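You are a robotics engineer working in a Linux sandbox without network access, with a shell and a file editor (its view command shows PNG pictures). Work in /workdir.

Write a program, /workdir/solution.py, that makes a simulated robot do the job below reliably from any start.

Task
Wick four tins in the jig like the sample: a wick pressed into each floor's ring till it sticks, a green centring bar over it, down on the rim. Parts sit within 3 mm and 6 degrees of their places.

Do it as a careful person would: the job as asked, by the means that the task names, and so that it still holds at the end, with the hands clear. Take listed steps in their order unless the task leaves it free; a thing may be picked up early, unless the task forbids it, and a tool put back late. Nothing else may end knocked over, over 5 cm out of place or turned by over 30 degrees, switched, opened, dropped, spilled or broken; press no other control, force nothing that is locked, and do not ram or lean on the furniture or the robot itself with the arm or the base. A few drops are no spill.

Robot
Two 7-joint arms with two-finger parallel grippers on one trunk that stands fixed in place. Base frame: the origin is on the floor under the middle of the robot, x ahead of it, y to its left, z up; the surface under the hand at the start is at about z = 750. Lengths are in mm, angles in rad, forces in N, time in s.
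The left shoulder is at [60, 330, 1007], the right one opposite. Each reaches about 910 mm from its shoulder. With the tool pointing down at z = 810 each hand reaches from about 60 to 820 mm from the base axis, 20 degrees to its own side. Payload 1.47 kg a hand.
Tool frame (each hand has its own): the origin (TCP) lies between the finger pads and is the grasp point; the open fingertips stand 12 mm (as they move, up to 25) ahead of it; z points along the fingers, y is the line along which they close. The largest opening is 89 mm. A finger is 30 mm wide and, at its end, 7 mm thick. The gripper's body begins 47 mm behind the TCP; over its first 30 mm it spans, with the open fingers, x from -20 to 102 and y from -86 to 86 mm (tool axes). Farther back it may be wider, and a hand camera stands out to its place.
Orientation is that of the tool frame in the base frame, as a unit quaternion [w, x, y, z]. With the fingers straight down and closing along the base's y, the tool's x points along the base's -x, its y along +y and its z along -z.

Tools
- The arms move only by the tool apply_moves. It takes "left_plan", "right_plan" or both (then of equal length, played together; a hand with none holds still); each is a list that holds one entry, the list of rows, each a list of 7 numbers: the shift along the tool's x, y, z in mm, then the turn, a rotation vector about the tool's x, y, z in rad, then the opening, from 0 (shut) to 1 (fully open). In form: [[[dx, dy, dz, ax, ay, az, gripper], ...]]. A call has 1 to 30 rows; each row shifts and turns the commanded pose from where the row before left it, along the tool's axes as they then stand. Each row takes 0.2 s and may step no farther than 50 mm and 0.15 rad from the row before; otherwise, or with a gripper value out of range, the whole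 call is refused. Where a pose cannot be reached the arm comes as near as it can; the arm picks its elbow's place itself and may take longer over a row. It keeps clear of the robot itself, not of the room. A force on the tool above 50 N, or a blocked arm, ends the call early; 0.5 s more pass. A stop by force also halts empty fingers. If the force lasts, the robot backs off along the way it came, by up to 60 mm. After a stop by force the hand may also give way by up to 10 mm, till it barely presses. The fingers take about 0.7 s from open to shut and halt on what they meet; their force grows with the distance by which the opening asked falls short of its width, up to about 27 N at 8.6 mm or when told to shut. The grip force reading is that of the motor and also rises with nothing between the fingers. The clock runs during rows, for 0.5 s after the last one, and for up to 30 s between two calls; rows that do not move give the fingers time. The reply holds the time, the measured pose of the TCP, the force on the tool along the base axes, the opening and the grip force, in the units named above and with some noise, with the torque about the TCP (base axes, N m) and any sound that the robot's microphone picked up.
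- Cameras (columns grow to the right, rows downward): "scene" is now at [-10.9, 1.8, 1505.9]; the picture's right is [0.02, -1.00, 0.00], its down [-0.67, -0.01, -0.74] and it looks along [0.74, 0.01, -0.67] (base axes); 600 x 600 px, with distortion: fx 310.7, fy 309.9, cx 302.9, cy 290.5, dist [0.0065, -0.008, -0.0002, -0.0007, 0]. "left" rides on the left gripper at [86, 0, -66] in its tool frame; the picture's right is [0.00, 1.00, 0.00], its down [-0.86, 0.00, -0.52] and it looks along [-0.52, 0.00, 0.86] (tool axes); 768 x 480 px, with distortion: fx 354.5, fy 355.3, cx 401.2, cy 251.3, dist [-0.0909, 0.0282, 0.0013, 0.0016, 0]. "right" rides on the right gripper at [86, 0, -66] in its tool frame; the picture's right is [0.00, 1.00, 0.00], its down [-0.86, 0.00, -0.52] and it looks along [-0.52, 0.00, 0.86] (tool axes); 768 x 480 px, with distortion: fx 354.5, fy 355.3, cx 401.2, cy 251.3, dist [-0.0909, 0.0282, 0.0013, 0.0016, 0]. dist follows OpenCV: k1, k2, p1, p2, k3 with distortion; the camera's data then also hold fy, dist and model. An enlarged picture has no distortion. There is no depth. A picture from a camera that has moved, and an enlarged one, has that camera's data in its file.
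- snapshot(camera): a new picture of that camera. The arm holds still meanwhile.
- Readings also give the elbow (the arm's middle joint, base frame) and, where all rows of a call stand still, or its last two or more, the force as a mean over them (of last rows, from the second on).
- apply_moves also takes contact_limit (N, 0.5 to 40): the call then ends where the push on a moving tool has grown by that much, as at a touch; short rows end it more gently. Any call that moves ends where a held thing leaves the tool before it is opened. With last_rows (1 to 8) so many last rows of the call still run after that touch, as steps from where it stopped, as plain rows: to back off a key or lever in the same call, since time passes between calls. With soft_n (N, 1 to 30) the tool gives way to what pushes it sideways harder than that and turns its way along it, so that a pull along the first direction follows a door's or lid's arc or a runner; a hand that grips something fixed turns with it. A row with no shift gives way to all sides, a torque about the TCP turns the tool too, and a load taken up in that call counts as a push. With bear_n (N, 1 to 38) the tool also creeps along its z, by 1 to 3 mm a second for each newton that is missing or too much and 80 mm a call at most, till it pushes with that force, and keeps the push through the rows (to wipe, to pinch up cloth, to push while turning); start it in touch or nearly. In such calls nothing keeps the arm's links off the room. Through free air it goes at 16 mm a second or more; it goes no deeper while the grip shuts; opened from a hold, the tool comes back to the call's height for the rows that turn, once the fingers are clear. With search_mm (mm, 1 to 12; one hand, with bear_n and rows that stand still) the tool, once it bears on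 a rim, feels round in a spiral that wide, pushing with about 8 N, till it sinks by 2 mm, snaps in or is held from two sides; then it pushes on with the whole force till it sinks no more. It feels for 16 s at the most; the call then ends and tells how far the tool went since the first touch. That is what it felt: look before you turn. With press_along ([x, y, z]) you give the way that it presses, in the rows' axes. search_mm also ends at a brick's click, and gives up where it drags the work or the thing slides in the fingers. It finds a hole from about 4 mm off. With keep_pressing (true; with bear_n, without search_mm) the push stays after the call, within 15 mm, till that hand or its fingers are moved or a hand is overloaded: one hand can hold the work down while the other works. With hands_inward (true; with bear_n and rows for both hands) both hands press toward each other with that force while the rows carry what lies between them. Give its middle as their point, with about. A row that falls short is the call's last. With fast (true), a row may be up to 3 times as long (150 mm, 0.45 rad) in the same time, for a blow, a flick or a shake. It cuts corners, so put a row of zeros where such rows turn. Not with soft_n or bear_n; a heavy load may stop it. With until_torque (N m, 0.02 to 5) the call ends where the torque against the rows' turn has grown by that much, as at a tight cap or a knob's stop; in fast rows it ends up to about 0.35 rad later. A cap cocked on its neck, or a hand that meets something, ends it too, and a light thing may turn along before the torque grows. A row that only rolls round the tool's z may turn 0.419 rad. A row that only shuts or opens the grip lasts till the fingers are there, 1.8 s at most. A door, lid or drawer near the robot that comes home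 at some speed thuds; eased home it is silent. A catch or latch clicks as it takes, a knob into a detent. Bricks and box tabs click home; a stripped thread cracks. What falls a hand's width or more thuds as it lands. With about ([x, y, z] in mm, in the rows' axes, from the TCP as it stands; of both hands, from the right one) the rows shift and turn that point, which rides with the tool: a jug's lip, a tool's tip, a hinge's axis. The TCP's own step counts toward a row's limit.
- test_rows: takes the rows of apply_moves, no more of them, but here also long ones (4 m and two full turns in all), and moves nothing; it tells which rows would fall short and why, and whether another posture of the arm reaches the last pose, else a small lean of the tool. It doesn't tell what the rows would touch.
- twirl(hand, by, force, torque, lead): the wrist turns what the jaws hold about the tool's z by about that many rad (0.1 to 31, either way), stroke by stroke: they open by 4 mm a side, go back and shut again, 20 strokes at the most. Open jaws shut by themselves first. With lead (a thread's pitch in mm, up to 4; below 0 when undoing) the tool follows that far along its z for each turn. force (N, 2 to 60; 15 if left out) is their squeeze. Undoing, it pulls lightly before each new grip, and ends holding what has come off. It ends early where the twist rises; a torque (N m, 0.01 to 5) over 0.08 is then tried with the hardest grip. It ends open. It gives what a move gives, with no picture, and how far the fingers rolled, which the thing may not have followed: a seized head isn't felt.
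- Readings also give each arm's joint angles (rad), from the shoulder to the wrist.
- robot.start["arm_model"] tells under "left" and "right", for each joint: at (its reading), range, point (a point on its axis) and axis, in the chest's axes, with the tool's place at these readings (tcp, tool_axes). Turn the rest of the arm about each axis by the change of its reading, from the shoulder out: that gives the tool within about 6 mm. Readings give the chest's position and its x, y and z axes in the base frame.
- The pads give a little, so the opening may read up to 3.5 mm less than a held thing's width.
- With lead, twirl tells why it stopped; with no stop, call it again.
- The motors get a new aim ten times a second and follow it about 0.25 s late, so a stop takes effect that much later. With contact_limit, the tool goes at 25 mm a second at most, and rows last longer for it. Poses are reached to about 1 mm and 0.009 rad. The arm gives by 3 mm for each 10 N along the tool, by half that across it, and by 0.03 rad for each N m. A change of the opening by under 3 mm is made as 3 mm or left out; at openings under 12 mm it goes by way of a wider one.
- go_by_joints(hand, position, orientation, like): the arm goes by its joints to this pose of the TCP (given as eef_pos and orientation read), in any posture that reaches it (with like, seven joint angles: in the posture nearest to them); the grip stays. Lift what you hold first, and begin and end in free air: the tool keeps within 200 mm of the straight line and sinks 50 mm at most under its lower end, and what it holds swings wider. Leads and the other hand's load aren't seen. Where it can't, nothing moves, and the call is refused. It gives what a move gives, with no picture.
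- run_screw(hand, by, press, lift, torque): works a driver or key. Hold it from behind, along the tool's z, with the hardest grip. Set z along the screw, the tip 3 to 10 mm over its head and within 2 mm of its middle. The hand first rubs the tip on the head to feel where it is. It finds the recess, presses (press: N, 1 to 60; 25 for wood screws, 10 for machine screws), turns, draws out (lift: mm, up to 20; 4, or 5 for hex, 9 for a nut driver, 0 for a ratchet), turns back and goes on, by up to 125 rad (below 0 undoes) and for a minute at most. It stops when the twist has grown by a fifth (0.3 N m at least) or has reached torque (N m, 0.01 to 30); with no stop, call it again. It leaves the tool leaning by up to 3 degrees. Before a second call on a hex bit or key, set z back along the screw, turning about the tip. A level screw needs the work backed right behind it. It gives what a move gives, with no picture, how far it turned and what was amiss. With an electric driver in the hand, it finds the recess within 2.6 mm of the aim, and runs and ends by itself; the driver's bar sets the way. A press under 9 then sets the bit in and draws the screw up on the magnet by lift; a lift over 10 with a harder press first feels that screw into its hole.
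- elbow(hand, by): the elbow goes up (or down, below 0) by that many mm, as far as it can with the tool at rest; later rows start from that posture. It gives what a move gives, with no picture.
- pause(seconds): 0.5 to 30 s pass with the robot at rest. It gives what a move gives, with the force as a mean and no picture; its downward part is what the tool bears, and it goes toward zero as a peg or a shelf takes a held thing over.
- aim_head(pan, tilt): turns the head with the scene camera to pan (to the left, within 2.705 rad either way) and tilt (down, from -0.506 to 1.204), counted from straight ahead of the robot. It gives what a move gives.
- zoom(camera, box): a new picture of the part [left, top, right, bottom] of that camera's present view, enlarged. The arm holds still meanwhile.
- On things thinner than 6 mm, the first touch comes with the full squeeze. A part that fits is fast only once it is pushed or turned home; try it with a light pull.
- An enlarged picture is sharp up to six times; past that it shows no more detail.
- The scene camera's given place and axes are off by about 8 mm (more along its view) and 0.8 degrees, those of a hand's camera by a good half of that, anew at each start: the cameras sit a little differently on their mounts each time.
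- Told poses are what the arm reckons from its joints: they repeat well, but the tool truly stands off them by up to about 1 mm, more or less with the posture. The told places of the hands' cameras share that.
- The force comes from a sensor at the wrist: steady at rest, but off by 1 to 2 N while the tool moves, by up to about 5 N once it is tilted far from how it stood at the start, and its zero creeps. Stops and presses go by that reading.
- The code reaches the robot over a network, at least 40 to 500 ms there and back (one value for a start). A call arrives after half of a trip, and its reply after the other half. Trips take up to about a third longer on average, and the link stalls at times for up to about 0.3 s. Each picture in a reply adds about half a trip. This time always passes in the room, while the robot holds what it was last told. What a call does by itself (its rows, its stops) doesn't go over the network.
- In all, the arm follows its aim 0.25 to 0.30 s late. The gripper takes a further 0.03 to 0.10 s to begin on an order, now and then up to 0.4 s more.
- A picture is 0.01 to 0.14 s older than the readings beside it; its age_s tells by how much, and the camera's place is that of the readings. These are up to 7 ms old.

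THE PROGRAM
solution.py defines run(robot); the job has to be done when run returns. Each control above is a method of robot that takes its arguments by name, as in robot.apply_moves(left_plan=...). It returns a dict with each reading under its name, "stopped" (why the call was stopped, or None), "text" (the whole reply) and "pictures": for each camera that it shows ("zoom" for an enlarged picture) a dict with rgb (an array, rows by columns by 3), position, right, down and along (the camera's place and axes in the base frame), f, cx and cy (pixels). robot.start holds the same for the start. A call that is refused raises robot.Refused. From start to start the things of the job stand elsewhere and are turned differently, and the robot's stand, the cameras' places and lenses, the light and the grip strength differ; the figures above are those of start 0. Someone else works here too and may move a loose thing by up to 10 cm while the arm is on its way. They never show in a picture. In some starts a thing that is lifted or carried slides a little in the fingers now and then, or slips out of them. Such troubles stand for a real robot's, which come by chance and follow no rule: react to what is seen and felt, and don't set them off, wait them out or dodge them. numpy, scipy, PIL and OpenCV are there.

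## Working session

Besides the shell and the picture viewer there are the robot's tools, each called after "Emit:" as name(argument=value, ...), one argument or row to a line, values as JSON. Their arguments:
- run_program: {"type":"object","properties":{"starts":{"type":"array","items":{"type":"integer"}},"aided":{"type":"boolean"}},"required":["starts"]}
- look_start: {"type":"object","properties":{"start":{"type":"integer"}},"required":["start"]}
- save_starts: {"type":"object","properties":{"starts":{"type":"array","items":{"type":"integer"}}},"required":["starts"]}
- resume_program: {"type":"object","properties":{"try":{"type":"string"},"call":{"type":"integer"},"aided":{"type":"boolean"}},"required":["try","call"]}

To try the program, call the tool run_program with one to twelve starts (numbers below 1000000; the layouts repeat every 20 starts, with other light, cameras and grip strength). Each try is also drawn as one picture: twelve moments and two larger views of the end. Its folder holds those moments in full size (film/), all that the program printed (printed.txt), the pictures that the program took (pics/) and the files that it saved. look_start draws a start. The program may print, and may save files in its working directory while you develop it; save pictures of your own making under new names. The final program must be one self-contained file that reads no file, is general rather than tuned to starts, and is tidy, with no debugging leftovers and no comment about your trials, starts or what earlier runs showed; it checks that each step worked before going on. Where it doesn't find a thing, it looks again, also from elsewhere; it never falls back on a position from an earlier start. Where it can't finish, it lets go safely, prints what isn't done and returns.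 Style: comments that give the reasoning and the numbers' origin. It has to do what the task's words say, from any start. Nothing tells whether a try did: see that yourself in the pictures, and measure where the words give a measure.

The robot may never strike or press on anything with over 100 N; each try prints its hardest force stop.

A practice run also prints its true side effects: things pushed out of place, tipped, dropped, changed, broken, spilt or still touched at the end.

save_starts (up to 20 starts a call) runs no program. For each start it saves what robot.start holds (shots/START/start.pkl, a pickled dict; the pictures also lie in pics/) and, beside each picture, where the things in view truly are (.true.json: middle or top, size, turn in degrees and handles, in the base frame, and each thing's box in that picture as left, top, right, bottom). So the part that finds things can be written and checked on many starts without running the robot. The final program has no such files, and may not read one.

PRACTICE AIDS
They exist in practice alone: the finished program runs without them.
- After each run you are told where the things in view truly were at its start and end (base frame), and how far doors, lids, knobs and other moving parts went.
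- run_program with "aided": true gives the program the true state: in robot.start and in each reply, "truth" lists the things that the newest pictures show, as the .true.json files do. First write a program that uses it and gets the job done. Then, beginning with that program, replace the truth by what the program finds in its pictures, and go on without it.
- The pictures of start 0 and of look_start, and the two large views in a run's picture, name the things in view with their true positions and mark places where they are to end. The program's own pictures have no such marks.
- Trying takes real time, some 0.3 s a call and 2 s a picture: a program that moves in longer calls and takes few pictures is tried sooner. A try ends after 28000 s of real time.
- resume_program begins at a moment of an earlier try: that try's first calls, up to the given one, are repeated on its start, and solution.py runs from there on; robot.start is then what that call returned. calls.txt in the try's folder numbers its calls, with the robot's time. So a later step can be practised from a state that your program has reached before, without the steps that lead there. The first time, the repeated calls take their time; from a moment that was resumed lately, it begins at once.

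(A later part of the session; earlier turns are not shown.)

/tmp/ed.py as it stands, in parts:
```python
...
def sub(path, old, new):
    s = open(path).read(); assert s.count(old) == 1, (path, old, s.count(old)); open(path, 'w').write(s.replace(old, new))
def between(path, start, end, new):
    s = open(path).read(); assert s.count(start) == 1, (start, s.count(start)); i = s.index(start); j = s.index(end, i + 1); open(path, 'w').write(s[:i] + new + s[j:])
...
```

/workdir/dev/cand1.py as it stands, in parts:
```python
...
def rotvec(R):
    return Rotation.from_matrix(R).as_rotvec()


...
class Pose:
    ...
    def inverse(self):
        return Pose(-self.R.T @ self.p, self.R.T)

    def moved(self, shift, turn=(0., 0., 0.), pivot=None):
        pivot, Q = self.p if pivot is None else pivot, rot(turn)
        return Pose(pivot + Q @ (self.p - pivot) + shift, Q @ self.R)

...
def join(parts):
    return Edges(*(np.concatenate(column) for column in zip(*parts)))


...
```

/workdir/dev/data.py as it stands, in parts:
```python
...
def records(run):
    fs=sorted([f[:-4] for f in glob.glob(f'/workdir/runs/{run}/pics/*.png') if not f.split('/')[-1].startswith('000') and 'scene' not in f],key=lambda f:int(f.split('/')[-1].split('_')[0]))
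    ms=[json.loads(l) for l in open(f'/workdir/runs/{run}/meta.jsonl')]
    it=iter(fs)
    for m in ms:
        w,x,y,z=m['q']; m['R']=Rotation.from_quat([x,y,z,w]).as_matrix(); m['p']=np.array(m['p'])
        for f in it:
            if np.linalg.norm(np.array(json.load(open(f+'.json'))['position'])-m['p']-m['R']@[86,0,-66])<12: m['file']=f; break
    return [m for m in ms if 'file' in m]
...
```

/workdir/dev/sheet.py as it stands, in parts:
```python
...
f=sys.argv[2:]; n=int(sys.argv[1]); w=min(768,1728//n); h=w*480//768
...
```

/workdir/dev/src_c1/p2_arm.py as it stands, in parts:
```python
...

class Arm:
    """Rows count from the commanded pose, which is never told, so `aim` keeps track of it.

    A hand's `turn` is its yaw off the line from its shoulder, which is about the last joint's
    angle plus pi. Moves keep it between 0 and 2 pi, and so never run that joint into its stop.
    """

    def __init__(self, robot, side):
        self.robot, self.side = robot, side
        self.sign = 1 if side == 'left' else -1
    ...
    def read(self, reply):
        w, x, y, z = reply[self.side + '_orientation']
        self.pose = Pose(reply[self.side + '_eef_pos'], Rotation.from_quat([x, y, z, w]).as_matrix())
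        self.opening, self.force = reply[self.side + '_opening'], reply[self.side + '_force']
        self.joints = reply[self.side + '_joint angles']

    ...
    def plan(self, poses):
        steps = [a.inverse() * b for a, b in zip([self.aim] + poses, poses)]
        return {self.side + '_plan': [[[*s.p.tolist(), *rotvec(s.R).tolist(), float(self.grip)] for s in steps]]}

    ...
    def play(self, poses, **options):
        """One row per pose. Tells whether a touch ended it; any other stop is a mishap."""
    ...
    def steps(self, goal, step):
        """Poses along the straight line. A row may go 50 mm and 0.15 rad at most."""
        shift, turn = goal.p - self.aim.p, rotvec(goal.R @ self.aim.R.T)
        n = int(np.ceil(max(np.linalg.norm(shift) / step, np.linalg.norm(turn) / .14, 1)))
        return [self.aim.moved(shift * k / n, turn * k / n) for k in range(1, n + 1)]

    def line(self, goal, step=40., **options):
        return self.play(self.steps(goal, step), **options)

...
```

```bash
cd /workdir; head -30 runs/072_start120/calls.txt; cat dev/build.sh; cat dev/debug.py | head -150; cat dev/ends.py; cat dev/sheet.py
```

```text
1 0.2 s test_rows
2 4.1 s apply_moves
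3 4.5 s test_rows
4 11.1 s apply_moves
5 11.5 s snapshot
6 12.0 s test_rows
7 14.4 s apply_moves
8 14.8 s snapshot
9 15.3 s test_rows
10 18.0 s apply_moves
11 18.4 s snapshot
12 19.6 s test_rows
13 23.4 s apply_moves
14 23.7 s snapshot
15 24.2 s test_rows
16 27.1 s apply_moves
17 27.5 s snapshot
18 28.0 s test_rows
19 30.4 s apply_moves
20 30.8 s snapshot
21 31.4 s test_rows
22 33.7 s apply_moves
23 34.1 s snapshot
24 34.6 s test_rows
25 37.0 s apply_moves
26 37.4 s snapshot
27 37.9 s test_rows
28 39.9 s apply_moves
29 40.3 s snapshot
30 41.2 s test_rows
#!/bin/bash
# build.sh final | build.sh dev "USE_TRUTH=1;POST=1" [extra]
cd /workdir
cat src/p1_head.py src/p3_view.py src/p4_find.py src/p2_arm.py src/p5_job.py > solution.py
if [ "$1" = dev ]; then echo "USE_TRUTH=0;POST=0;$2" >> solution.py; cat dev/debug.py $3 >> solution.py; fi
python -m py_compile solution.py && wc -l solution.py

# ===== dev layer =====
import json as _json, time as _time, traceback as _tb
_log = open('log.txt', 'w'); _meta = open('meta.jsonl', 'w')
np.set_printoptions(precision=1, suppress=True, linewidth=250)
STATE = dict(t=0, truth=[], tag='', job=None, seen={})
NAMES = {'tin': 'candle tin', 'wick': 'tabbed wick', 'bar': 'centring bar'}
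def LOG(*a): _log.write(' '.join(map(str, a)) + '\n'); _log.flush()
def true_near(kind, p):
    l = [t for t in STATE['truth'] if t['name'] == NAMES[kind.name]]
    return min(l, key=lambda t: np.linalg.norm(np.array(t['centre']) - p)) if l else None
def versus(kind, pose):
    c = pose(UP * {'tin': 21, 'wick': 38, 'bar': 8}[kind.name]); t = true_near(kind, c)
    return f"[{kind.name} {pose.p} tilt {np.degrees(pose.tilt):.1f}" + (f" err {c - t['centre']} truetilt {t['tilt']}]" if t else "]")
def _tl(q): return np.round(Rotation.from_quat([*q[1:], q[0]]).as_matrix()[:2, 2] * 1e3).astype(int).tolist()
class Spy:
    def __init__(s, r): s.r = r; s.start = r.start; s.Refused = r.Refused; s.n = 0
    def __getattr__(s, name):
        def call(**k):
            rep = getattr(s.r, name)(**k); s.n += 1
            STATE['t'] = rep.get('t', STATE['t']); STATE['truth'] = rep.get('truth') or STATE['truth']; STATE['n'] = s.n
            if name == 'apply_moves':
                side = 'left' if 'left_plan' in k else 'right'
                LOG(f"    #{s.n} {side[0]} t={rep['t']} n={len(k[side+'_plan'][0])} at={rep[side+'_eef_pos']} F={rep[side+'_force']} op={rep[side+'_opening']} tl={_tl(rep[side+'_orientation'])} M={rep[side+'_torque']} J={np.round(rep[side+'_joint angles'],1)}",
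                    {a: b for a, b in k.items() if a in ('bear_n', 'contact_limit')} or '', (rep['stopped'] or '')[:90], *[l[:200] for l in rep['text'].split('\n') if 'reach' in l or 'sound' in l or 'hear' in l])
            return rep
        return call
_look = Arm.look
def look(self, points=None):
    v = _look(self, points); q = Rotation.from_matrix(self.pose.R).as_quat()
    job = STATE['job']
    _meta.write(_json.dumps(dict(tag=STATE['tag'], n=STATE['n'], t=STATE['t'], side=self.side, p=self.pose.p.tolist(), q=[q[3], *q[:3]], opening=self.opening, fix=self.fix.tolist(),
                                 jig=job.jig and [*job.jig.p, job.jig.yaw], hold=job.hold and [*job.hold.p, *rotvec(job.hold.R)], truth=STATE['truth'])) + '\n'); _meta.flush()
    LOG(f"    #{STATE['n']} PIC {STATE['tag']}")
    return v
Arm.look = look
_fit = fit
def fit(*a, **k):
    r = _fit(*a, **k); STATE.setdefault('sups', []).append(round(float(r[1]), 2)); STATE['fit'] = f"x={np.array2string(r[0], precision=2)} sup={r[1]:.2f}"; return r
def _wrap(name, after=None):
    f = getattr(Job, name)
    def g(self, *a, **k):
        STATE['job'] = self; old = STATE['tag']; STATE['tag'] = name + ''.join(' ' + x.kind.name for x in a if isinstance(x, Part)) + ''.join(' ' + x for x in a if isinstance(x, str))
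        tag = STATE['tag']; t0 = _time.process_time(); STATE['sups'] = []
        try: r = f(self, *a, **k)
        except Mishap as m:
            LOG(f"!! {tag}: {m}", STATE.get('fit')); raise
        finally: STATE['tag'] = old
        LOG(f"{tag} ({_time.process_time() - t0:.1f}s):", after(self, r, *a) if after else '')
        return r
    setattr(Job, name, g)
def _held(j): return versus((j.held.kind if j.held else WICK), j.arm.pose * j.hold)
def _g(arm, t): return f"{arm.side} {t.p} turn {arm.turn_of(t):.2f} lean {yaw_and_lean(t.R)[1]:.2f}"
_wrap('find_and_calibrate', lambda j, r: f"{j.jig.p} yaw {j.jig.yaw:.3f} fix {j.left.fix[:3]} {j.left.fix[3:]*1e3} right {j.right.fix[:3]} {j.right.fix[3:]*1e3} {STATE['fit'][-8:]}")
_wrap('take_stock', lambda j, r, *a: '\n  loose ' + '\n        '.join(versus(p.kind, p.pose) + f' {p.score:.2f}' for p in j.loose) + '\n  seated ' + '\n         '.join(' '.join(versus(p.kind, p.pose) + f' {p.score:.2f}' for p in k.parts.values()) for k in j.pockets))
_wrap('follow_jig', lambda j, r, *a: f"{r} {j.jig.p} yaw {j.jig.yaw:.3f} {STATE['fit']}")
_wrap('measure', lambda j, r, p, *a: versus(p.kind, p.pose) + ' ' + STATE['fit'])
_wrap('check_hold', lambda j, r: _held(j) + f" first {STATE['sups'][0]} best {max(STATE['sups'])}")
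_wrap('choose_grasp', lambda j, r, arm, p, g: r[0] and f"{_g(arm, r[0].tool)} jaws {r[0].jaws} goal {r[1].p}")
_wrap('sight', lambda j, r, t: f"{STATE['fit']}")
_wrap('off_centre', lambda j, r, t: f"{_f(j, r)} {STATE['fit'][-8:]}")
def _f(j, v, R=None): return np.round(((j.arm.aim.R if R is None else R).T @ at(v, 0))[:2], 1).tolist()
def _surveyed(j, r, k, parts):
    s = f"stick {np.round(k.stick[:2], 2).tolist()} {STATE['fit'][-8:]}"
    if BAR in parts:
        w, t, part = parts[WICK], parts[TIN], parts[BAR]; R = part.pose.R
        s = f"FINAL {j.pockets.index(k) + 1} hole-stick {_f(j, part.pose(16 * UP) - w.pose.p, R)} hole-tin {_f(j, part.pose.p - t.pose.p, R)} tin {_f(j, t.pose.p - k.floor.p, R)} dz {part.pose.p[2] - t.pose.p[2] - 36:.1f} tilt {R[2, 0] * 1e3:.0f},{R[2, 1] * 1e3:.0f} stick {_f(j, k.stick, R)}"
    return s
_wrap('survey', _surveyed)
_wrap('approach', lambda j, r, p, g: _note(f" |{min(range(4), key=lambda k: apart(j.pockets[k].floor.p, p.pose.p)) + 1}") if j.tins_round(p) else '')
_wrap('find_tab', lambda j, r: _held(j) + ' ' + STATE['fit'])
_wrap('lower', lambda j, r, f, *a: f"over {r:.1f} {_held(j)} {STATE['fit']}")
def _note(t): STATE['presses'] = STATE.get('presses', '') + t; return t
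_press = Arm.press
def press(self, f, idle):
    _press(self, f, idle); j = STATE['job']; now = self.pose * j.hold; pocket = min(j.pockets, key=lambda k: apart(k.floor.p, now.p))
    _note(' ' + str(j.pockets.index(pocket) + 1)); LOG(f"press F {self.force} idle {idle} over {self.pose.R.T @ (now.p - pocket.place_of(WICK).p)} " + versus(WICK, now))
Arm.press = press
_wrap('lifts_tin', lambda j, r, t: _note('+' if r else '-'))
for _n in ('set_tin', 'set_wick', 'set_bar', 'shift', 'free_hand', 'put_down', 'scan'): _wrap(_n)
_cp = Arm.change_posture
def change_posture(self, *a):
    LOG('change_posture', self.side); _note(' cp'); return _cp(self, *a)
Arm.change_posture = change_posture

def rock_test(job, pocket):
    """Lifts the tin with its bar on and tilts it both ways: a loose wick rocks by 4 degrees. Needs the aid."""
    arm, tin, bar = job.left, pocket.parts[TIN], pocket.parts[BAR]
    STATE['tag'] = 'pm'
    options = [Pose(tin.pose(28 * UP) - PINCH * attitude(y, l)[:, 2], attitude(y, l)) for y in (bar.pose.yaw, bar.pose.yaw + np.pi) for l in (0, .1, -.1, .2, -.2, .3, -.3)]
    tool = min(options, key=lambda t: abs(arm.turn_of(t) - 1.9) + 9 * (not arm.reaches(t.moved(50 * UP))) + 5 * abs(yaw_and_lean(t.R)[1]))
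    arm.grip = .76; job.travel(job.hover(tool)); arm.line(tool, 20.); arm.settle(tool); job.close_on(tin, 58.); job.held = None
    arm.rise(100, 15.); up = arm.aim
    up = up.moved(-heading(arm.azimuth(up.p)) * max(apart(up.p, arm.shoulder) - 450, 0)); arm.line(up, 15.)
    total = []
    for way in (1, -1):
        d = []
        for a in (.5, .57, .64):
            goal = up.moved(0, way * a * up.R[:, 1]); arm.play([arm.aim.moved(0, rotvec(goal.R @ arm.aim.R.T) * k / 12) for k in range(1, 13)] if a == .5 else [goal])
            arm.look()
            t, w = true_near(TIN, arm.pose.p), true_near(WICK, arm.pose.p); d.append(w['tilt'] - t['tilt'])
        total.append(np.mean(d)); arm.play([arm.aim.moved(0, rotvec(up.R @ arm.aim.R.T) * k / 12) for k in range(1, 13)])
    arm.line(job.hand_for(pocket.floor.p + 100 * UP), 15.); arm.line(job.hand_for(pocket.floor.p + 16 * UP), 15.); arm.settle(job.hand_for(pocket.floor.p + 16 * UP))
    job.lower(pocket.floor.p[2] - .5, 2.5, 8.); job.let_go(tin, pocket.floor.p[2]); arm.line(job.hover(arm.aim), 20.)
    for k in (WICK, BAR): pocket.parts[k].pose = Pose(at(tin.pose.p, pocket.parts[k].pose.p[2]), pocket.parts[k].pose.R)
    return f"{'S' if sum(total) < 2 else 'x'}({total[0]:.1f},{total[1]:.1f})"

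def post_mortem(job):
    res = ''
    job.use(job.left)
    for pocket in job.pockets:
        try: res += ' ' + (rock_test(job, pocket) if BAR in pocket.parts else '?')
        except Mishap as m: res += ' !'; LOG('PM', m); job.free_hand()
    return res

CHAOS = globals().get('CHAOS', {})
_rng = np.random.default_rng(globals().get('SEED', 0))
_play = Arm.play
def play(self, poses, **o):
    job = STATE['job']
    if CHAOS and job and job.held and self.grip == 0 and 'bear_n' not in o and STATE.get('drops', 0) < CHAOS.get('most', 99):
        way = np.linalg.norm(np.diff([q.p for q in [self.aim] + poses], axis=0), axis=1)
        hit = np.nonzero((_rng.random(len(poses)) < CHAOS.get(job.held.kind.name, 0) * np.minimum(way / 20 + .1, 1)) & (way > 1.) & np.array([(q * job.hold).p[2] > job.table + 19 for q in poses]))[0]
        if len(hit):
            k = hit[0]; STATE['drops'] = STATE.get('drops', 0) + 1
            if k and _play(self, poses[:k], **o): return True
            LOG('DROP', versus(job.held.kind, self.pose * job.hold), 'from jig', (self.pose * job.hold).p - job.jig.p); _note(' D' + job.held.kind.name[0])
            self.grip = (self.opening + 7) / 89
            try: _play(self, (poses[k:k + 2] if not o else []) + [self.aim if o else poses[k:k + 2][-1]] * 2)
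            except Mishap: pass
            self.jaws(0.)
            raise Mishap('chaos')
    return _play(self, poses, **o)
Arm.play = play

def run(robot):
    job = Job(Spy(robot)); STATE['job'] = job
    global _rng; _rng = np.random.default_rng(int(abs(job.left.pose.p[0] * 10 + job.right.pose.p[1] * 1000)) + globals().get('SEED', 0))
    finish(job)

_take = Job.take_stock
def take_stock(self, number):
    """Dev guard: stop when five rounds pass without progress."""
    done = sum(len(k.parts) + k.pressed for k in self.pockets) + STATE.get('drops', 0) * 100
    STATE['idle'] = STATE.get('idle', 0) + 1 if done == STATE.get('done') else 0; STATE['done'] = done
    if STATE['idle'] > globals().get('PATIENCE', 5): raise RuntimeError('no progress')
    return _take(self, number)
Job.take_stock = take_stock

if globals().get('ONLY_TIDY'):
"""python dev/ends.py OUT RUN...: the last close-up of each pocket, per run, plus the last view from above"""
import sys,glob,json,re,numpy as np,cv2
rows=[]
for run in sys.argv[2:]:
    fs=sorted(glob.glob(f'/workdir/runs/{run}/pics/*.json'),key=lambda f:int(re.search(r'/(\d+)_',f[f.rindex('/'):]).group(1)))
    zs=[f for f in fs if 'zoom' in f and 952<json.load(open(f))['position'][2]<968][-8:]
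    tiles=[]
    for f in zs[1::2]:
        im=cv2.imread(f[:-5]+'.png'); h,w=im.shape[:2]; im=im[:,(w-h)//2:(w+h)//2]; tiles.append(cv2.resize(im,(300,300),interpolation=cv2.INTER_AREA))
    row=np.hstack(tiles); cv2.putText(row,run,(4,16),0,.55,(0,255,255),2); rows.append(row)
cv2.imwrite(sys.argv[1],np.vstack(rows))
import cv2,glob,numpy as np,sys
f=sys.argv[2:]; n=int(sys.argv[1]); w=min(768,1728//n); h=w*480//768
ims=[]
for x in f:
    im=cv2.resize(cv2.imread(x),(w,h),interpolation=cv2.INTER_AREA); cv2.putText(im,x.split('/')[-1][:-4],(3,14),0,.5,(0,255,255),1); ims.append(im)
ims+=[ims[0]*0]*(-len(ims)%n)
cv2.imwrite('/workdir/pics/a.png',np.vstack([np.hstack(ims[i:i+n]) for i in range(0,len(ims),n)]))
```

```bash
cd /workdir; python - <<'E'
import re
for run in ['072_start120','073_start201','073_start706','073_start403','073_start908','072_start155']:
    L=[l.split() for l in open(f'runs/{run}/calls.txt')]
    s=''.join({'test_rows':'t','apply_moves':'m','snapshot':'S','zoom':'Z','go_by_joints':'J'}.get(l[3],'?') for l in L if len(l)>3)
    # starts of scans
    print(run,len(s))
    for m in re.finditer(r'(m*t+m+S){6,}',s): print('  scan at',m.start()+1,m.end(), s[max(0,m.start()-45):m.start()+6])
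E
```

```text
072_start120 759
  scan at 2 29 tmtmStm
  scan at 31 50 tmtmStmStmStmStmStmStmStmStmStmtmmSt
  scan at 52 82 mStmStmStmStmStmStmStmStmtmmStmStmStmStmStmStmtmStm
  scan at 481 515 ZtmZtmJmZmmZmtmtmZmmZmmmmmmmmmmmmmmmmmmmmmtmtmmmmmt
  scan at 657 686 tmZtmZmmZZmmZZmZmmtmZtmZtmZmmZZmmZZmZmmtmZtmZtmStmS
  scan at 730 759 mStmmJmZmmZZmZZmZmZmZmmmmmmmmmZZmZZmZmmtmZtmZtmStmS
073_start201 963
  scan at 2 29 tmtmStm
  scan at 31 50 tmtmStmStmStmStmStmStmStmStmStmtmmSt
  scan at 52 100 mStmStmStmStmStmStmStmStmtmmStmStmStmStmStmStmtmStm
  scan at 131 182 tmStmStmStmStmStmtmmStmStmJmStmStmtmZmmZmmtmtmmmmtm
  scan at 264 298 ZmmZStmZmmZmtmtmZmmZmmZmmZStmZmmZmtmtmZmmmtmtmmmmmt
  scan at 586 609 ZmmtmtmZmmZmmmmmmmmmmmmmmmmmmtmtmmmmmtmStmJmStmStmS
  scan at 795 825 ZtmZtmZmmZmtmtmZmZmmmmmmmmmmmmmmtmZtmZtmStmStmtmStm
  scan at 934 963 mJmZmmZZmmZZmZmmtmZtmZtmZmmZZmmmmZZmZmmtmZtmZtmStmS
073_start706 779
  scan at 2 29 tmtmStm
  scan at 31 50 tmtmStmStmStmStmStmStmStmStmStmtmmSt
  scan at 52 82 mStmStmStmStmStmStmStmStmtmmStmStmStmStmStmStmtmStm
  scan at 150 182 mZmmZmtmtmZmmZmmZmmZStmZmmZmtmtmZmZmmZmmZStmZmmmtmS
  scan at 405 440 mmmmmtmZtmZtmZmmZmtmtmZmmZmmmmmmmmmmmmmmmmtmtmmmmmm
  scan at 594 623 tmtmZmZmmmmmmmmmtmZtmZtmZmmZZmmmmZZmZmmtmZtmZtmStmS
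  scan at 750 779 tmZtmZtmZmmZZmmZZmZmZmZmmmmZZmmmmZZmZmmtmZtmZtmStmS
073_start403 668
  scan at 2 29 tmtmStm
  scan at 31 50 tmtmStmStmStmStmStmStmStmStmStmtmmSt
  scan at 52 82 mStmStmStmStmStmStmStmStmtmmStmStmStmStmStmStmtmStm
  scan at 411 441 mmmmtmZtmZtmZmmZmtmtmZmZmmmmmmmmmtmZtmZtmZmmZmtmStm
  scan at 559 588 mZtmZtmZmmZZmmZZmZmZmZmmmmmmZZmmmZZmZmmtmZtmZtmStmS
  scan at 639 668 ZZmmZZmZmmtmZtmZtmZmmZZmmmmmmmmmmZZmZmmtmZtmZtmStmS
073_start908 699
  scan at 2 29 tmtmStm
  scan at 31 50 tmtmStmStmStmStmStmStmStmStmStmtmmSt
  scan at 64 84 mStmStmStmStmtmmStmStmStmStmStmStmtmStmStmJmStmStmS
  scan at 400 430 mmmmtmZtmZtmZmmZmtmtmZmmmZmmmmmmmtmZtmZtmZmmZmtmStm
  scan at 597 626 mZtmZmmZZmZZmZmZmZmmmmmmmmmmmmZZmZZmZmmtmZtmZtmStmS
  scan at 670 699 mStmmJmZmmZZmZZmZmmtmZtmZtmZmmZZmZZmZmmtmZtmZtmStmS
072_start155 767
  scan at 2 29 tmtmStm
  scan at 31 50 tmtmStmStmStmStmStmStmStmStmStmtmmSt
  scan at 52 79 mStmStmStmStmStmStmStmStmtmmStmStmStmStmStmStmtmStm
  scan at 85 102 mStmStmStmStmtmStmStmStmStmStmStmStmStmStmJmStmStmS
  scan at 347 382 ZmtmtmZmZmmmmZZmZZmZmmtmZtmZtmZmmZmmtmtmZmmmZmmmmmm
  scan at 555 581 mZmmmmmmmtmZtmZtmZmmZmtmtmZmmZmmmmmmmmmtmZtmZtmStmS
  scan at 738 767 mZmmtmZtmZtmZmmZZmZZmZmZmZmmmmZZmZZmZmmtmZtmZtmStmS
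```

```bash
cd /workdir; last(){ r=$1; a=$2; b=$3; for f in runs/$r/pics/*.png; do n=$(basename $f | cut -d_ -f1); n=$((10#$n)); if [ $n -ge $a -a $n -le $b ]; then echo $f; fi; done; }
last 072_start120 440 480; last 073_start201 555 590; last 073_start706 380 410;  last 073_start403 400 413; last 073_start908 390 402
python dev/sheet.py 3 $(last 072_start120 440 480 | tail -3) $(last 073_start201 555 590 | grep zoom| tail -3) $(last 073_start706 380 410 | tail -3) $(last 073_start403 400 412 | grep zoom | tail -3) $(last 073_start908 390 401 | grep zoom| tail -3)
```

```text
runs/072_start120/pics/449_zoom.png
runs/072_start120/pics/452_zoom.png
runs/072_start120/pics/455_zoom.png
runs/072_start120/pics/459_zoom.png
runs/072_start120/pics/465_zoom.png
runs/072_start120/pics/470_zoom.png
runs/072_start120/pics/480_zoom.png
runs/073_start201/pics/565_zoom.png
runs/073_start201/pics/566_zoom.png
runs/073_start201/pics/568_zoom.png
runs/073_start201/pics/569_zoom.png
runs/073_start201/pics/571_zoom.png
runs/073_start201/pics/576_zoom.png
runs/073_start201/pics/579_zoom.png
runs/073_start201/pics/582_zoom.png
runs/073_start201/pics/585_zoom.png
runs/073_start706/pics/381_zoom.png
runs/073_start706/pics/384_zoom.png
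runs/073_start706/pics/387_zoom.png
runs/073_start706/pics/390_zoom.png
runs/073_start706/pics/396_zoom.png
runs/073_start706/pics/400_zoom.png
runs/073_start706/pics/410_zoom.png
runs/073_start403/pics/409_zoom.png
runs/073_start403/pics/412_zoom.png
runs/073_start908/pics/397_zoom.png
runs/073_start908/pics/400_zoom.png
```

View /workdir/pics/a.png

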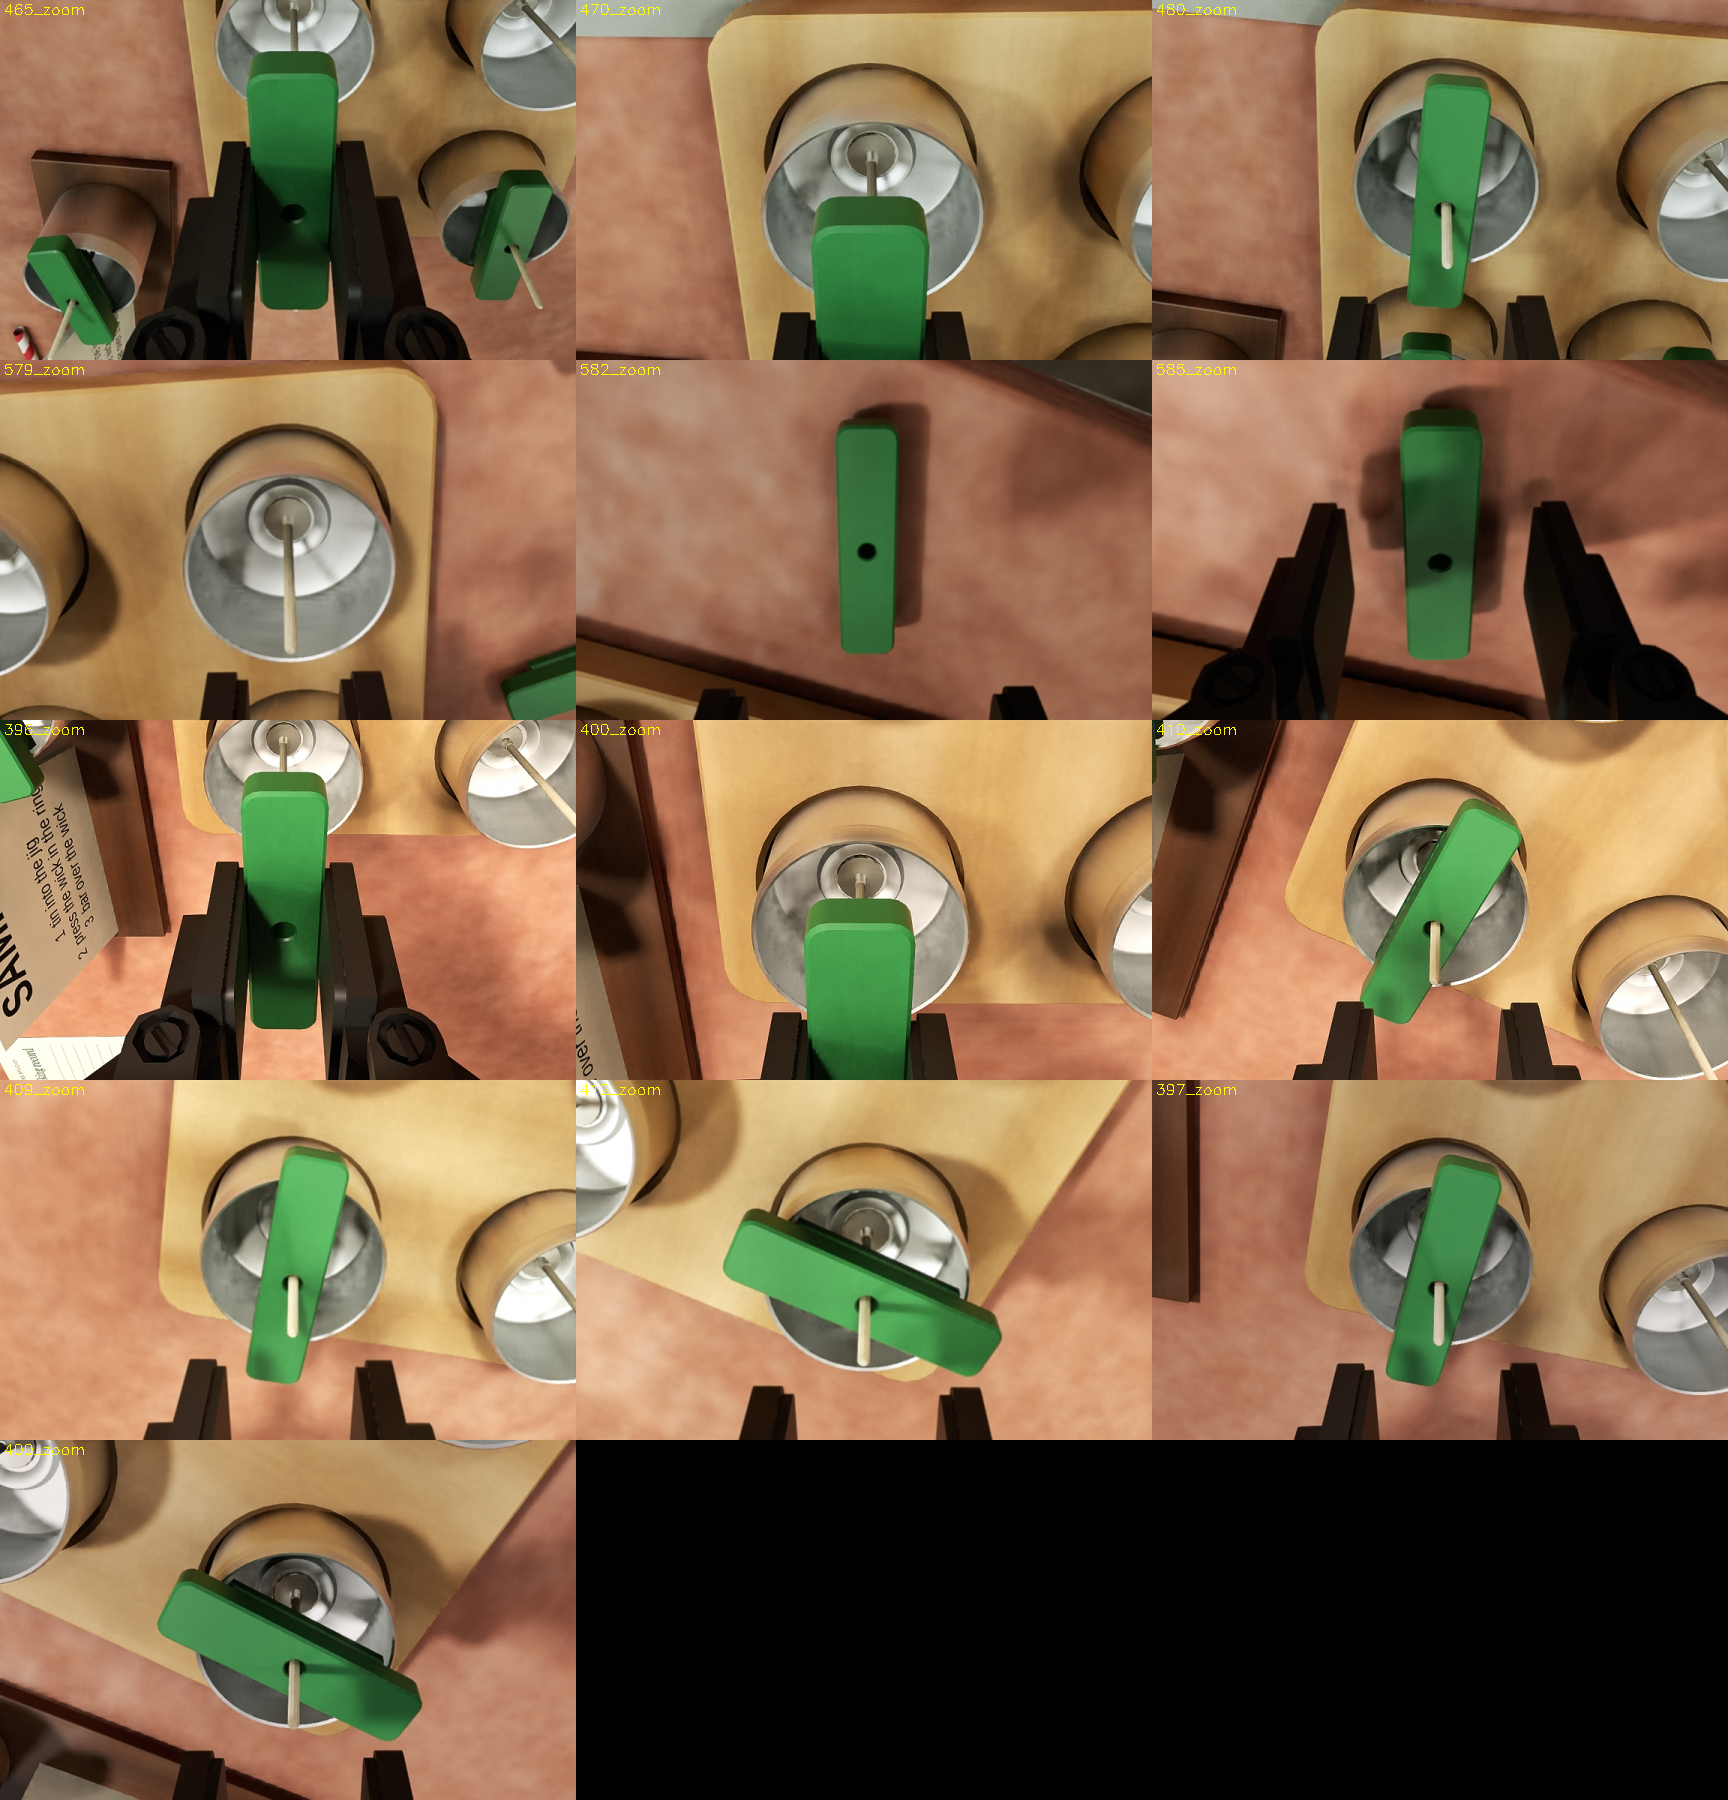

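```bash
cd /workdir; cat runs/072_start120/pics/480_zoom.json | head -40; sed -n 470,520p runs/072_start120/calls.txt | tr '\n' ';'; ls runs/072_start120/pics/*.png | sed 's/.*\///' | tr '\n' ' '
```

```text
{"position": [691.3, -70.2, 957.9], "right": [-0.9985, -0.0542, -0.0027], "down": [-0.048, 0.8573, 0.5126], "along": [-0.0255, 0.5119, -0.8586], "f": 765.1, "cx": 379.7, "cy": 258.1, "age_s": 0.02}470 673.6 s apply_moves;471 674.6 s apply_moves;472 676.4 s apply_moves;473 677.5 s apply_moves;474 679.3 s apply_moves;475 680.4 s apply_moves;476 682.4 s apply_moves;477 683.5 s apply_moves;478 683.9 s test_rows;479 685.5 s apply_moves;480 685.8 s test_rows;481 688.0 s apply_moves;482 693.4 s apply_moves;483 694.7 s apply_moves;484 696.6 s apply_moves;485 697.7 s apply_moves;486 698.0 s test_rows;487 703.5 s apply_moves;488 703.9 s snapshot;489 704.4 s test_rows;490 706.5 s apply_moves;491 706.9 s snapshot;492 707.4 s test_rows;493 709.5 s apply_moves;494 709.8 s snapshot;495 710.4 s test_rows;496 712.6 s apply_moves;497 713.0 s snapshot;498 713.5 s test_rows;499 715.4 s apply_moves;500 715.8 s snapshot;501 716.4 s test_rows;502 718.4 s apply_moves;503 718.8 s snapshot;504 719.3 s test_rows;505 721.9 s apply_moves;506 722.2 s snapshot;507 722.8 s test_rows;508 725.3 s apply_moves;509 725.7 s snapshot;510 726.2 s test_rows;511 728.5 s apply_moves;512 728.8 s snapshot;513 729.4 s test_rows;514 731.3 s apply_moves;515 731.7 s snapshot;516 757.1 s test_rows;517 762.9 s apply_moves;518 763.3 s zoom;519 764.6 s apply_moves;520 766.9 s apply_moves;000_left.png 000_right.png 000_scene.png 006_left.png 009_left.png 013_left.png 017_left.png 020_left.png 024_left.png 027_left.png 031_left.png 034_left.png 042_right.png 046_right.png 049_right.png 053_right.png 056_right.png 060_right.png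 067_left.png 070_left.png 074_left.png 077_left.png 081_left.png 084_left.png 088_left.png 091_left.png 095_left.png 098_left.png 106_zoom.png 110_zoom.png 117_zoom.png 119_zoom.png 123_zoom.png 126_zoom.png 130_zoom.png 131_left.png 134_zoom.png 137_zoom.png 144_zoom.png 149_zoom.png 152_zoom.png 154_left.png 157_zoom.png 160_zoom.png 167_zoom.png 169_zoom.png 173_zoom.png 176_zoom.png 177_left.png 184_zoom.png 187_zoom.png 194_zoom.png 196_zoom.png 199_zoom.png 202_zoom.png 206_zoom.png 207_left.png 210_zoom.png 213_zoom.png 220_zoom.png 222_zoom.png 229_zoom.png 231_zoom.png 233_zoom.png 234_zoom.png 236_zoom.png 241_zoom.png 244_zoom.png 248_zoom.png 251_zoom.png 257_zoom.png 260_zoom.png 267_zoom.png 268_zoom.png 270_zoom.png 271_zoom.png 273_zoom.png 275_zoom.png 277_zoom.png 282_zoom.png 283_zoom.png 285_zoom.png 286_zoom.png 288_zoom.png 293_zoom.png 296_zoom.png 300_zoom.png 303_zoom.png 309_zoom.png 312_zoom.png 322_zoom.png 323_zoom.png 325_zoom.png 326_zoom.png 328_zoom.png 333_zoom.png 337_zoom.png 342_zoom.png 345_zoom.png 351_zoom.png 360_zoom.png 366_zoom.png 367_zoom.png 375_zoom.png 376_zoom.png 378_zoom.png 383_zoom.png 386_zoom.png 389_zoom.png 392_zoom.png 399_zoom.png 405_zoom.png 419_zoom.png 422_zoom.png 425_zoom.png 428_zoom.png 434_zoom.png 439_zoom.png 449_zoom.png 452_zoom.png 455_zoom.png 459_zoom.png 465_zoom.png 470_zoom.png 480_zoom.png 484_zoom.png 489_zoom.png 492_zoom.png 498_zoom.png 501_zoom.png 535_left.png 538_left.png 541_left.png 544_left.png 547_left.png 550_left.png 553_left.png 556_left.png 559_left.png 563_left.png 566_zoom.png 569_zoom.png 570_zoom.png 577_zoom.png 578_zoom.png 580_zoom.png 582_zoom.png 584_zoom.png 595_zoom.png 596_zoom.png 601_zoom.png 602_zoom.png 604_zoom.png 609_zoom.png 613_zoom.png 616_zoom.png 619_zoom.png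 625_zoom.png 627_zoom.png 637_zoom.png 640_zoom.png 643_zoom.png 646_zoom.png 647_zoom.png 654_zoom.png 655_zoom.png 657_zoom.png 662_zoom.png 665_zoom.png 668_zoom.png 671_zoom.png 672_zoom.png 675_zoom.png 676_zoom.png 678_zoom.png 683_zoom.png 686_zoom.png 690_zoom.png 693_zoom.png 694_zoom.png 697_zoom.png 698_zoom.png 700_zoom.png 705_zoom.png 708_zoom.png 711_left.png 714_left.png 717_left.png 720_left.png 723_left.png 726_left.png 729_left.png 732_left.png 736_left.png 739_left.png 745_zoom.png 748_zoom.png 749_zoom.png 751_zoom.png 752_zoom.png 754_zoom.png 757_zoom.png 759_zoom.png 769_zoom.png 770_zoom.png 772_zoom.png 773_zoom.png 775_zoom.png 780_zoom.png 783_zoom.png 786_left.png 789_left.png 792_left.png 795_left.png 798_left.png 801_left.png 804_left.png 808_left.png 811_left.png 814_left.png 
```

```bash
cd /workdir; cat > dev/before.py <<'E'
"""python dev/before.py RUN CALL N: the last N pictures taken up to that call"""
import sys,glob,re
run,call,n=sys.argv[1],int(sys.argv[2]),int(sys.argv[3])
L=[l.split() for l in open(f'/workdir/runs/{run}/calls.txt')]
calls=[int(l[0]) for l in L if len(l)>3 and l[3] in('snapshot','zoom')]
fs=sorted((f for f in glob.glob(f'/workdir/runs/{run}/pics/*.png') if '/000_' not in f),key=lambda f:int(re.search(r'/(\d+)_',f[f.rindex('/'):]).group(1)))
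print(*[f for c,f in zip(calls,fs) if c<=call][-n:])
E
python dev/sheet.py 3 $(python dev/before.py 072_start120 480 3) $(python dev/before.py 073_start201 585 3) $(python dev/before.py 073_start706 404 3) $(python dev/before.py 073_start403 411 3) $(python dev/before.py 073_start908 400 3)
```

```text
(no output)
```

View /workdir/pics/a.png

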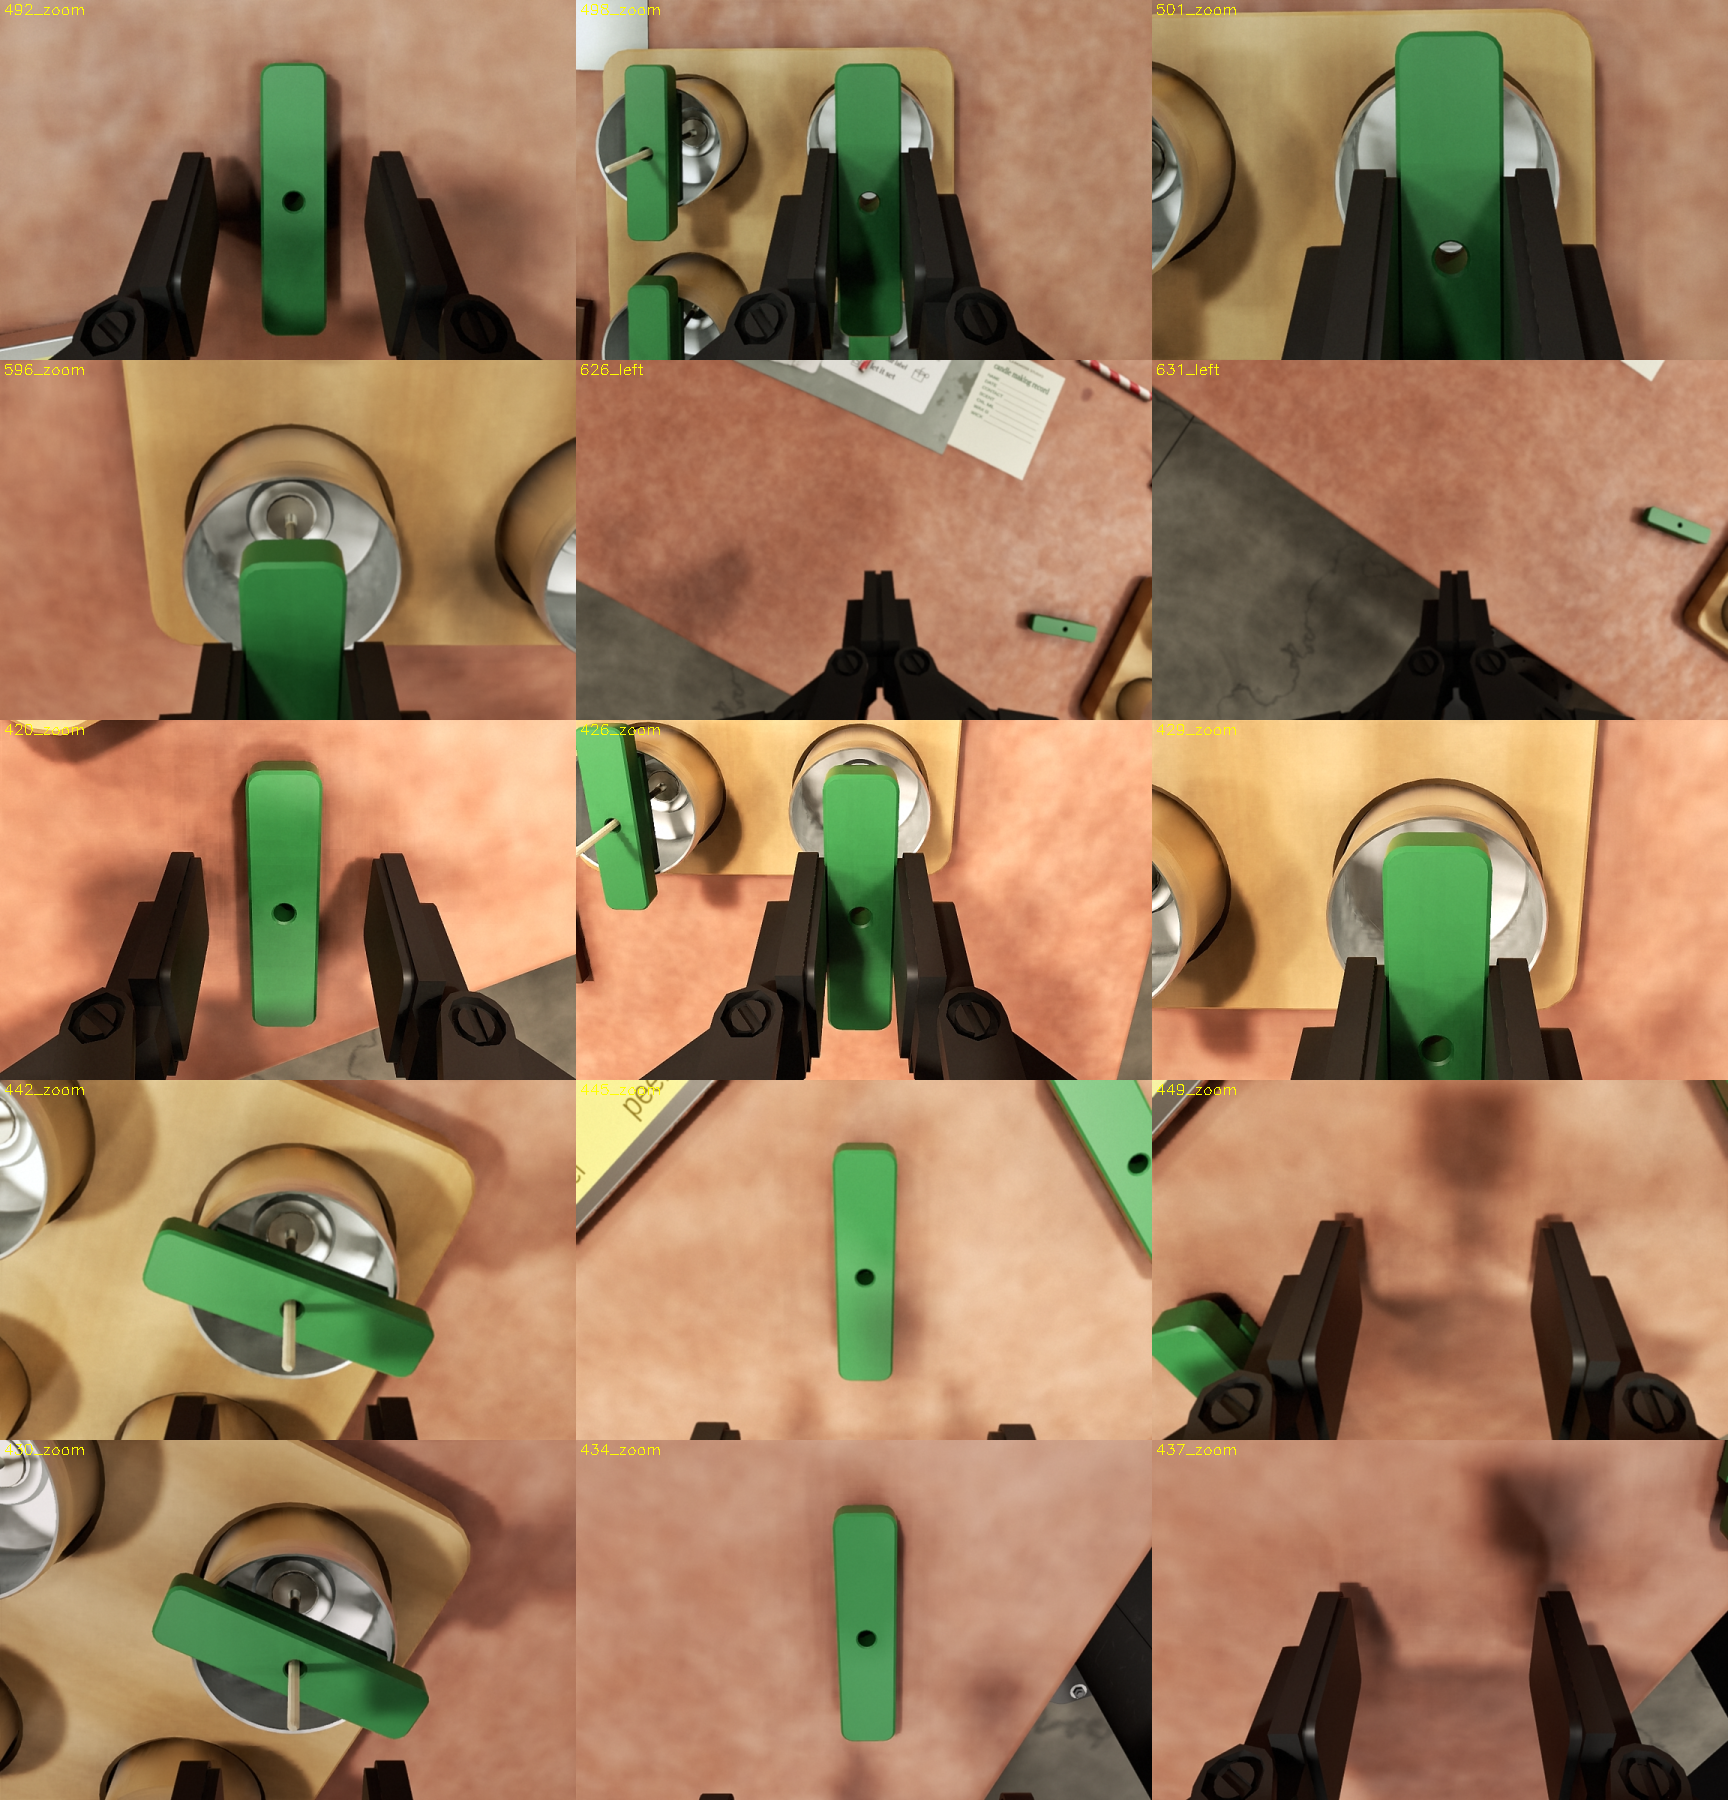

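```bash
cd /workdir; cat /tmp/ed.py; grep -n "steps(" src/*.py dev/debug.py; sed -n 150,220p dev/debug.py
```

```text
import re
def sub(path, old, new):
    s = open(path).read(); assert s.count(old) == 1, (path, old, s.count(old)); open(path, 'w').write(s.replace(old, new))
def between(path, start, end, new):
    s = open(path).read(); assert s.count(start) == 1, (start, s.count(start)); i = s.index(start); j = s.index(end, i + 1); open(path, 'w').write(s[:i] + new + s[j:])
J, A, V, H, F, D = 'src/p5_job.py', 'src/p2_arm.py', 'src/p3_view.py', 'src/p1_head.py', 'src/p4_find.py', 'dev/debug.py'
src/p2_arm.py:75:                self.play(self.steps(poses[0], 49.) + poses[1:])
src/p2_arm.py:122:    def steps(self, goal, step):
src/p2_arm.py:129:        return self.play(self.steps(goal, step), **options)
src/p2_arm.py:145:            self.play(self.steps(goal.moved(2.5 * UP, .02 * askew * goal.R[:, 0]), 10.) + [goal])
if globals().get('ONLY_TIDY'):
    Job.can_do = lambda *a: (_ for _ in ()).throw(RuntimeError('tidy over'))

def finish(job):
    try:
        job.work(); job.report()
        print('presses', STATE.get('presses'), 't', STATE['t'], 'cpu', round(_time.process_time()))
        LOG('END', [versus(p.kind, p.pose) for k in job.pockets for p in k.parts.values()])
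        if POST: print('bonds', post_mortem(job))
    except Exception:
        print(_tb.format_exc()[-900:]); LOG(_tb.format_exc())
```

```bash
cd /workdir; python - <<'E'
exec(open('/tmp/ed.py').read())
between(A,"    def steps(self, goal, step):","    def line(self","")
sub(A,"class Arm:\n",'''def steps(start, goal, step):
    """Poses along the straight line. A row may go 50 mm and 0.15 rad at most."""
    shift, turn = goal.p - start.p, rotvec(goal.R @ start.R.T)
    n = int(np.ceil(max(np.linalg.norm(shift) / step, np.linalg.norm(turn) / .145, 1)))
    return [start.moved(shift * k / n, turn * k / n) for k in range(1, n + 1)]


class Arm:
''')
sub(A,"self.play(self.steps(poses[0], 49.) + poses[1:])","self.play([pose for a, b in zip([self.aim] + poses, poses) for pose in steps(a, b, 49.)])")
sub(A,"self.play(self.steps(goal, step), **options)","self.play(steps(self.aim, goal, step), **options)")
sub(A,"self.play(self.steps(goal.moved(","self.play(steps(self.aim, goal.moved(")
sub(A,"""        steps = [a.inverse() * b for a, b in zip([self.aim] + poses, poses)]
        return {self.side + '_plan': [[[*s.p.tolist(), *rotvec(s.R).tolist(), float(self.grip)] for s in steps]]}""",
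"""        rows = [a.inverse() * b for a, b in zip([self.aim] + poses, poses)]
        return {self.side + '_plan': [[[*r.p.tolist(), *rotvec(r.R).tolist(), float(self.grip)] for r in rows]]}""")
E
grep -n "steps" src/*.py; head -5 src/p2_arm.py; tail -3 src/p4_find.py; dev/build.sh dev ""
```

```text
src/p2_arm.py:3:def steps(start, goal, step):
src/p2_arm.py:82:                self.play([pose for a, b in zip([self.aim] + poses, poses) for pose in steps(a, b, 49.)])
src/p2_arm.py:130:        return self.play(steps(self.aim, goal, step), **options)
src/p2_arm.py:146:            self.play(steps(self.aim, goal.moved(2.5 * UP, .02 * askew * goal.R[:, 0]), 10.) + [goal])
src/p5_job.py:544:    # ---- the three steps
src/p5_job.py:658:    def steps_left(self):
src/p5_job.py:660:        steps = [(kind, pocket) for kind in ORDER for pocket in self.pockets[::-1 if kind is TIN else 1]
src/p5_job.py:662:        return sorted(steps, key=lambda step: BAR in step[1].parts)
src/p5_job.py:703:        steps, idle = {TIN: self.set_tin, WICK: self.set_wick, BAR: self.set_bar}, 0
src/p5_job.py:709:                if not self.steps_left() or idle == 2:
src/p5_job.py:714:                for kind, pocket in self.steps_left():
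src/p5_job.py:717:                        steps[kind](pocket)
src/p5_job.py:725:        left = [f'{kind.name} {self.pockets.index(pocket) + 1}' for kind, pocket in self.steps_left()]
# ------------------------------------------------------------------------------------ the arms

def steps(start, goal, step):
    """Poses along the straight line. A row may go 50 mm and 0.15 rad at most."""
    shift, turn = goal.p - start.p, rotvec(goal.R @ start.R.T)
    """The bar turned about its length, resting at the same level."""
    turned = Part(BAR, bar.pose.moved(0, angle * bar.pose.R[:, 0], bar.middle))
    return Part(BAR, turned.pose.moved((bar.points[:, 2].min() - turned.points[:, 2].min()) * UP))
1865 solution.py
```

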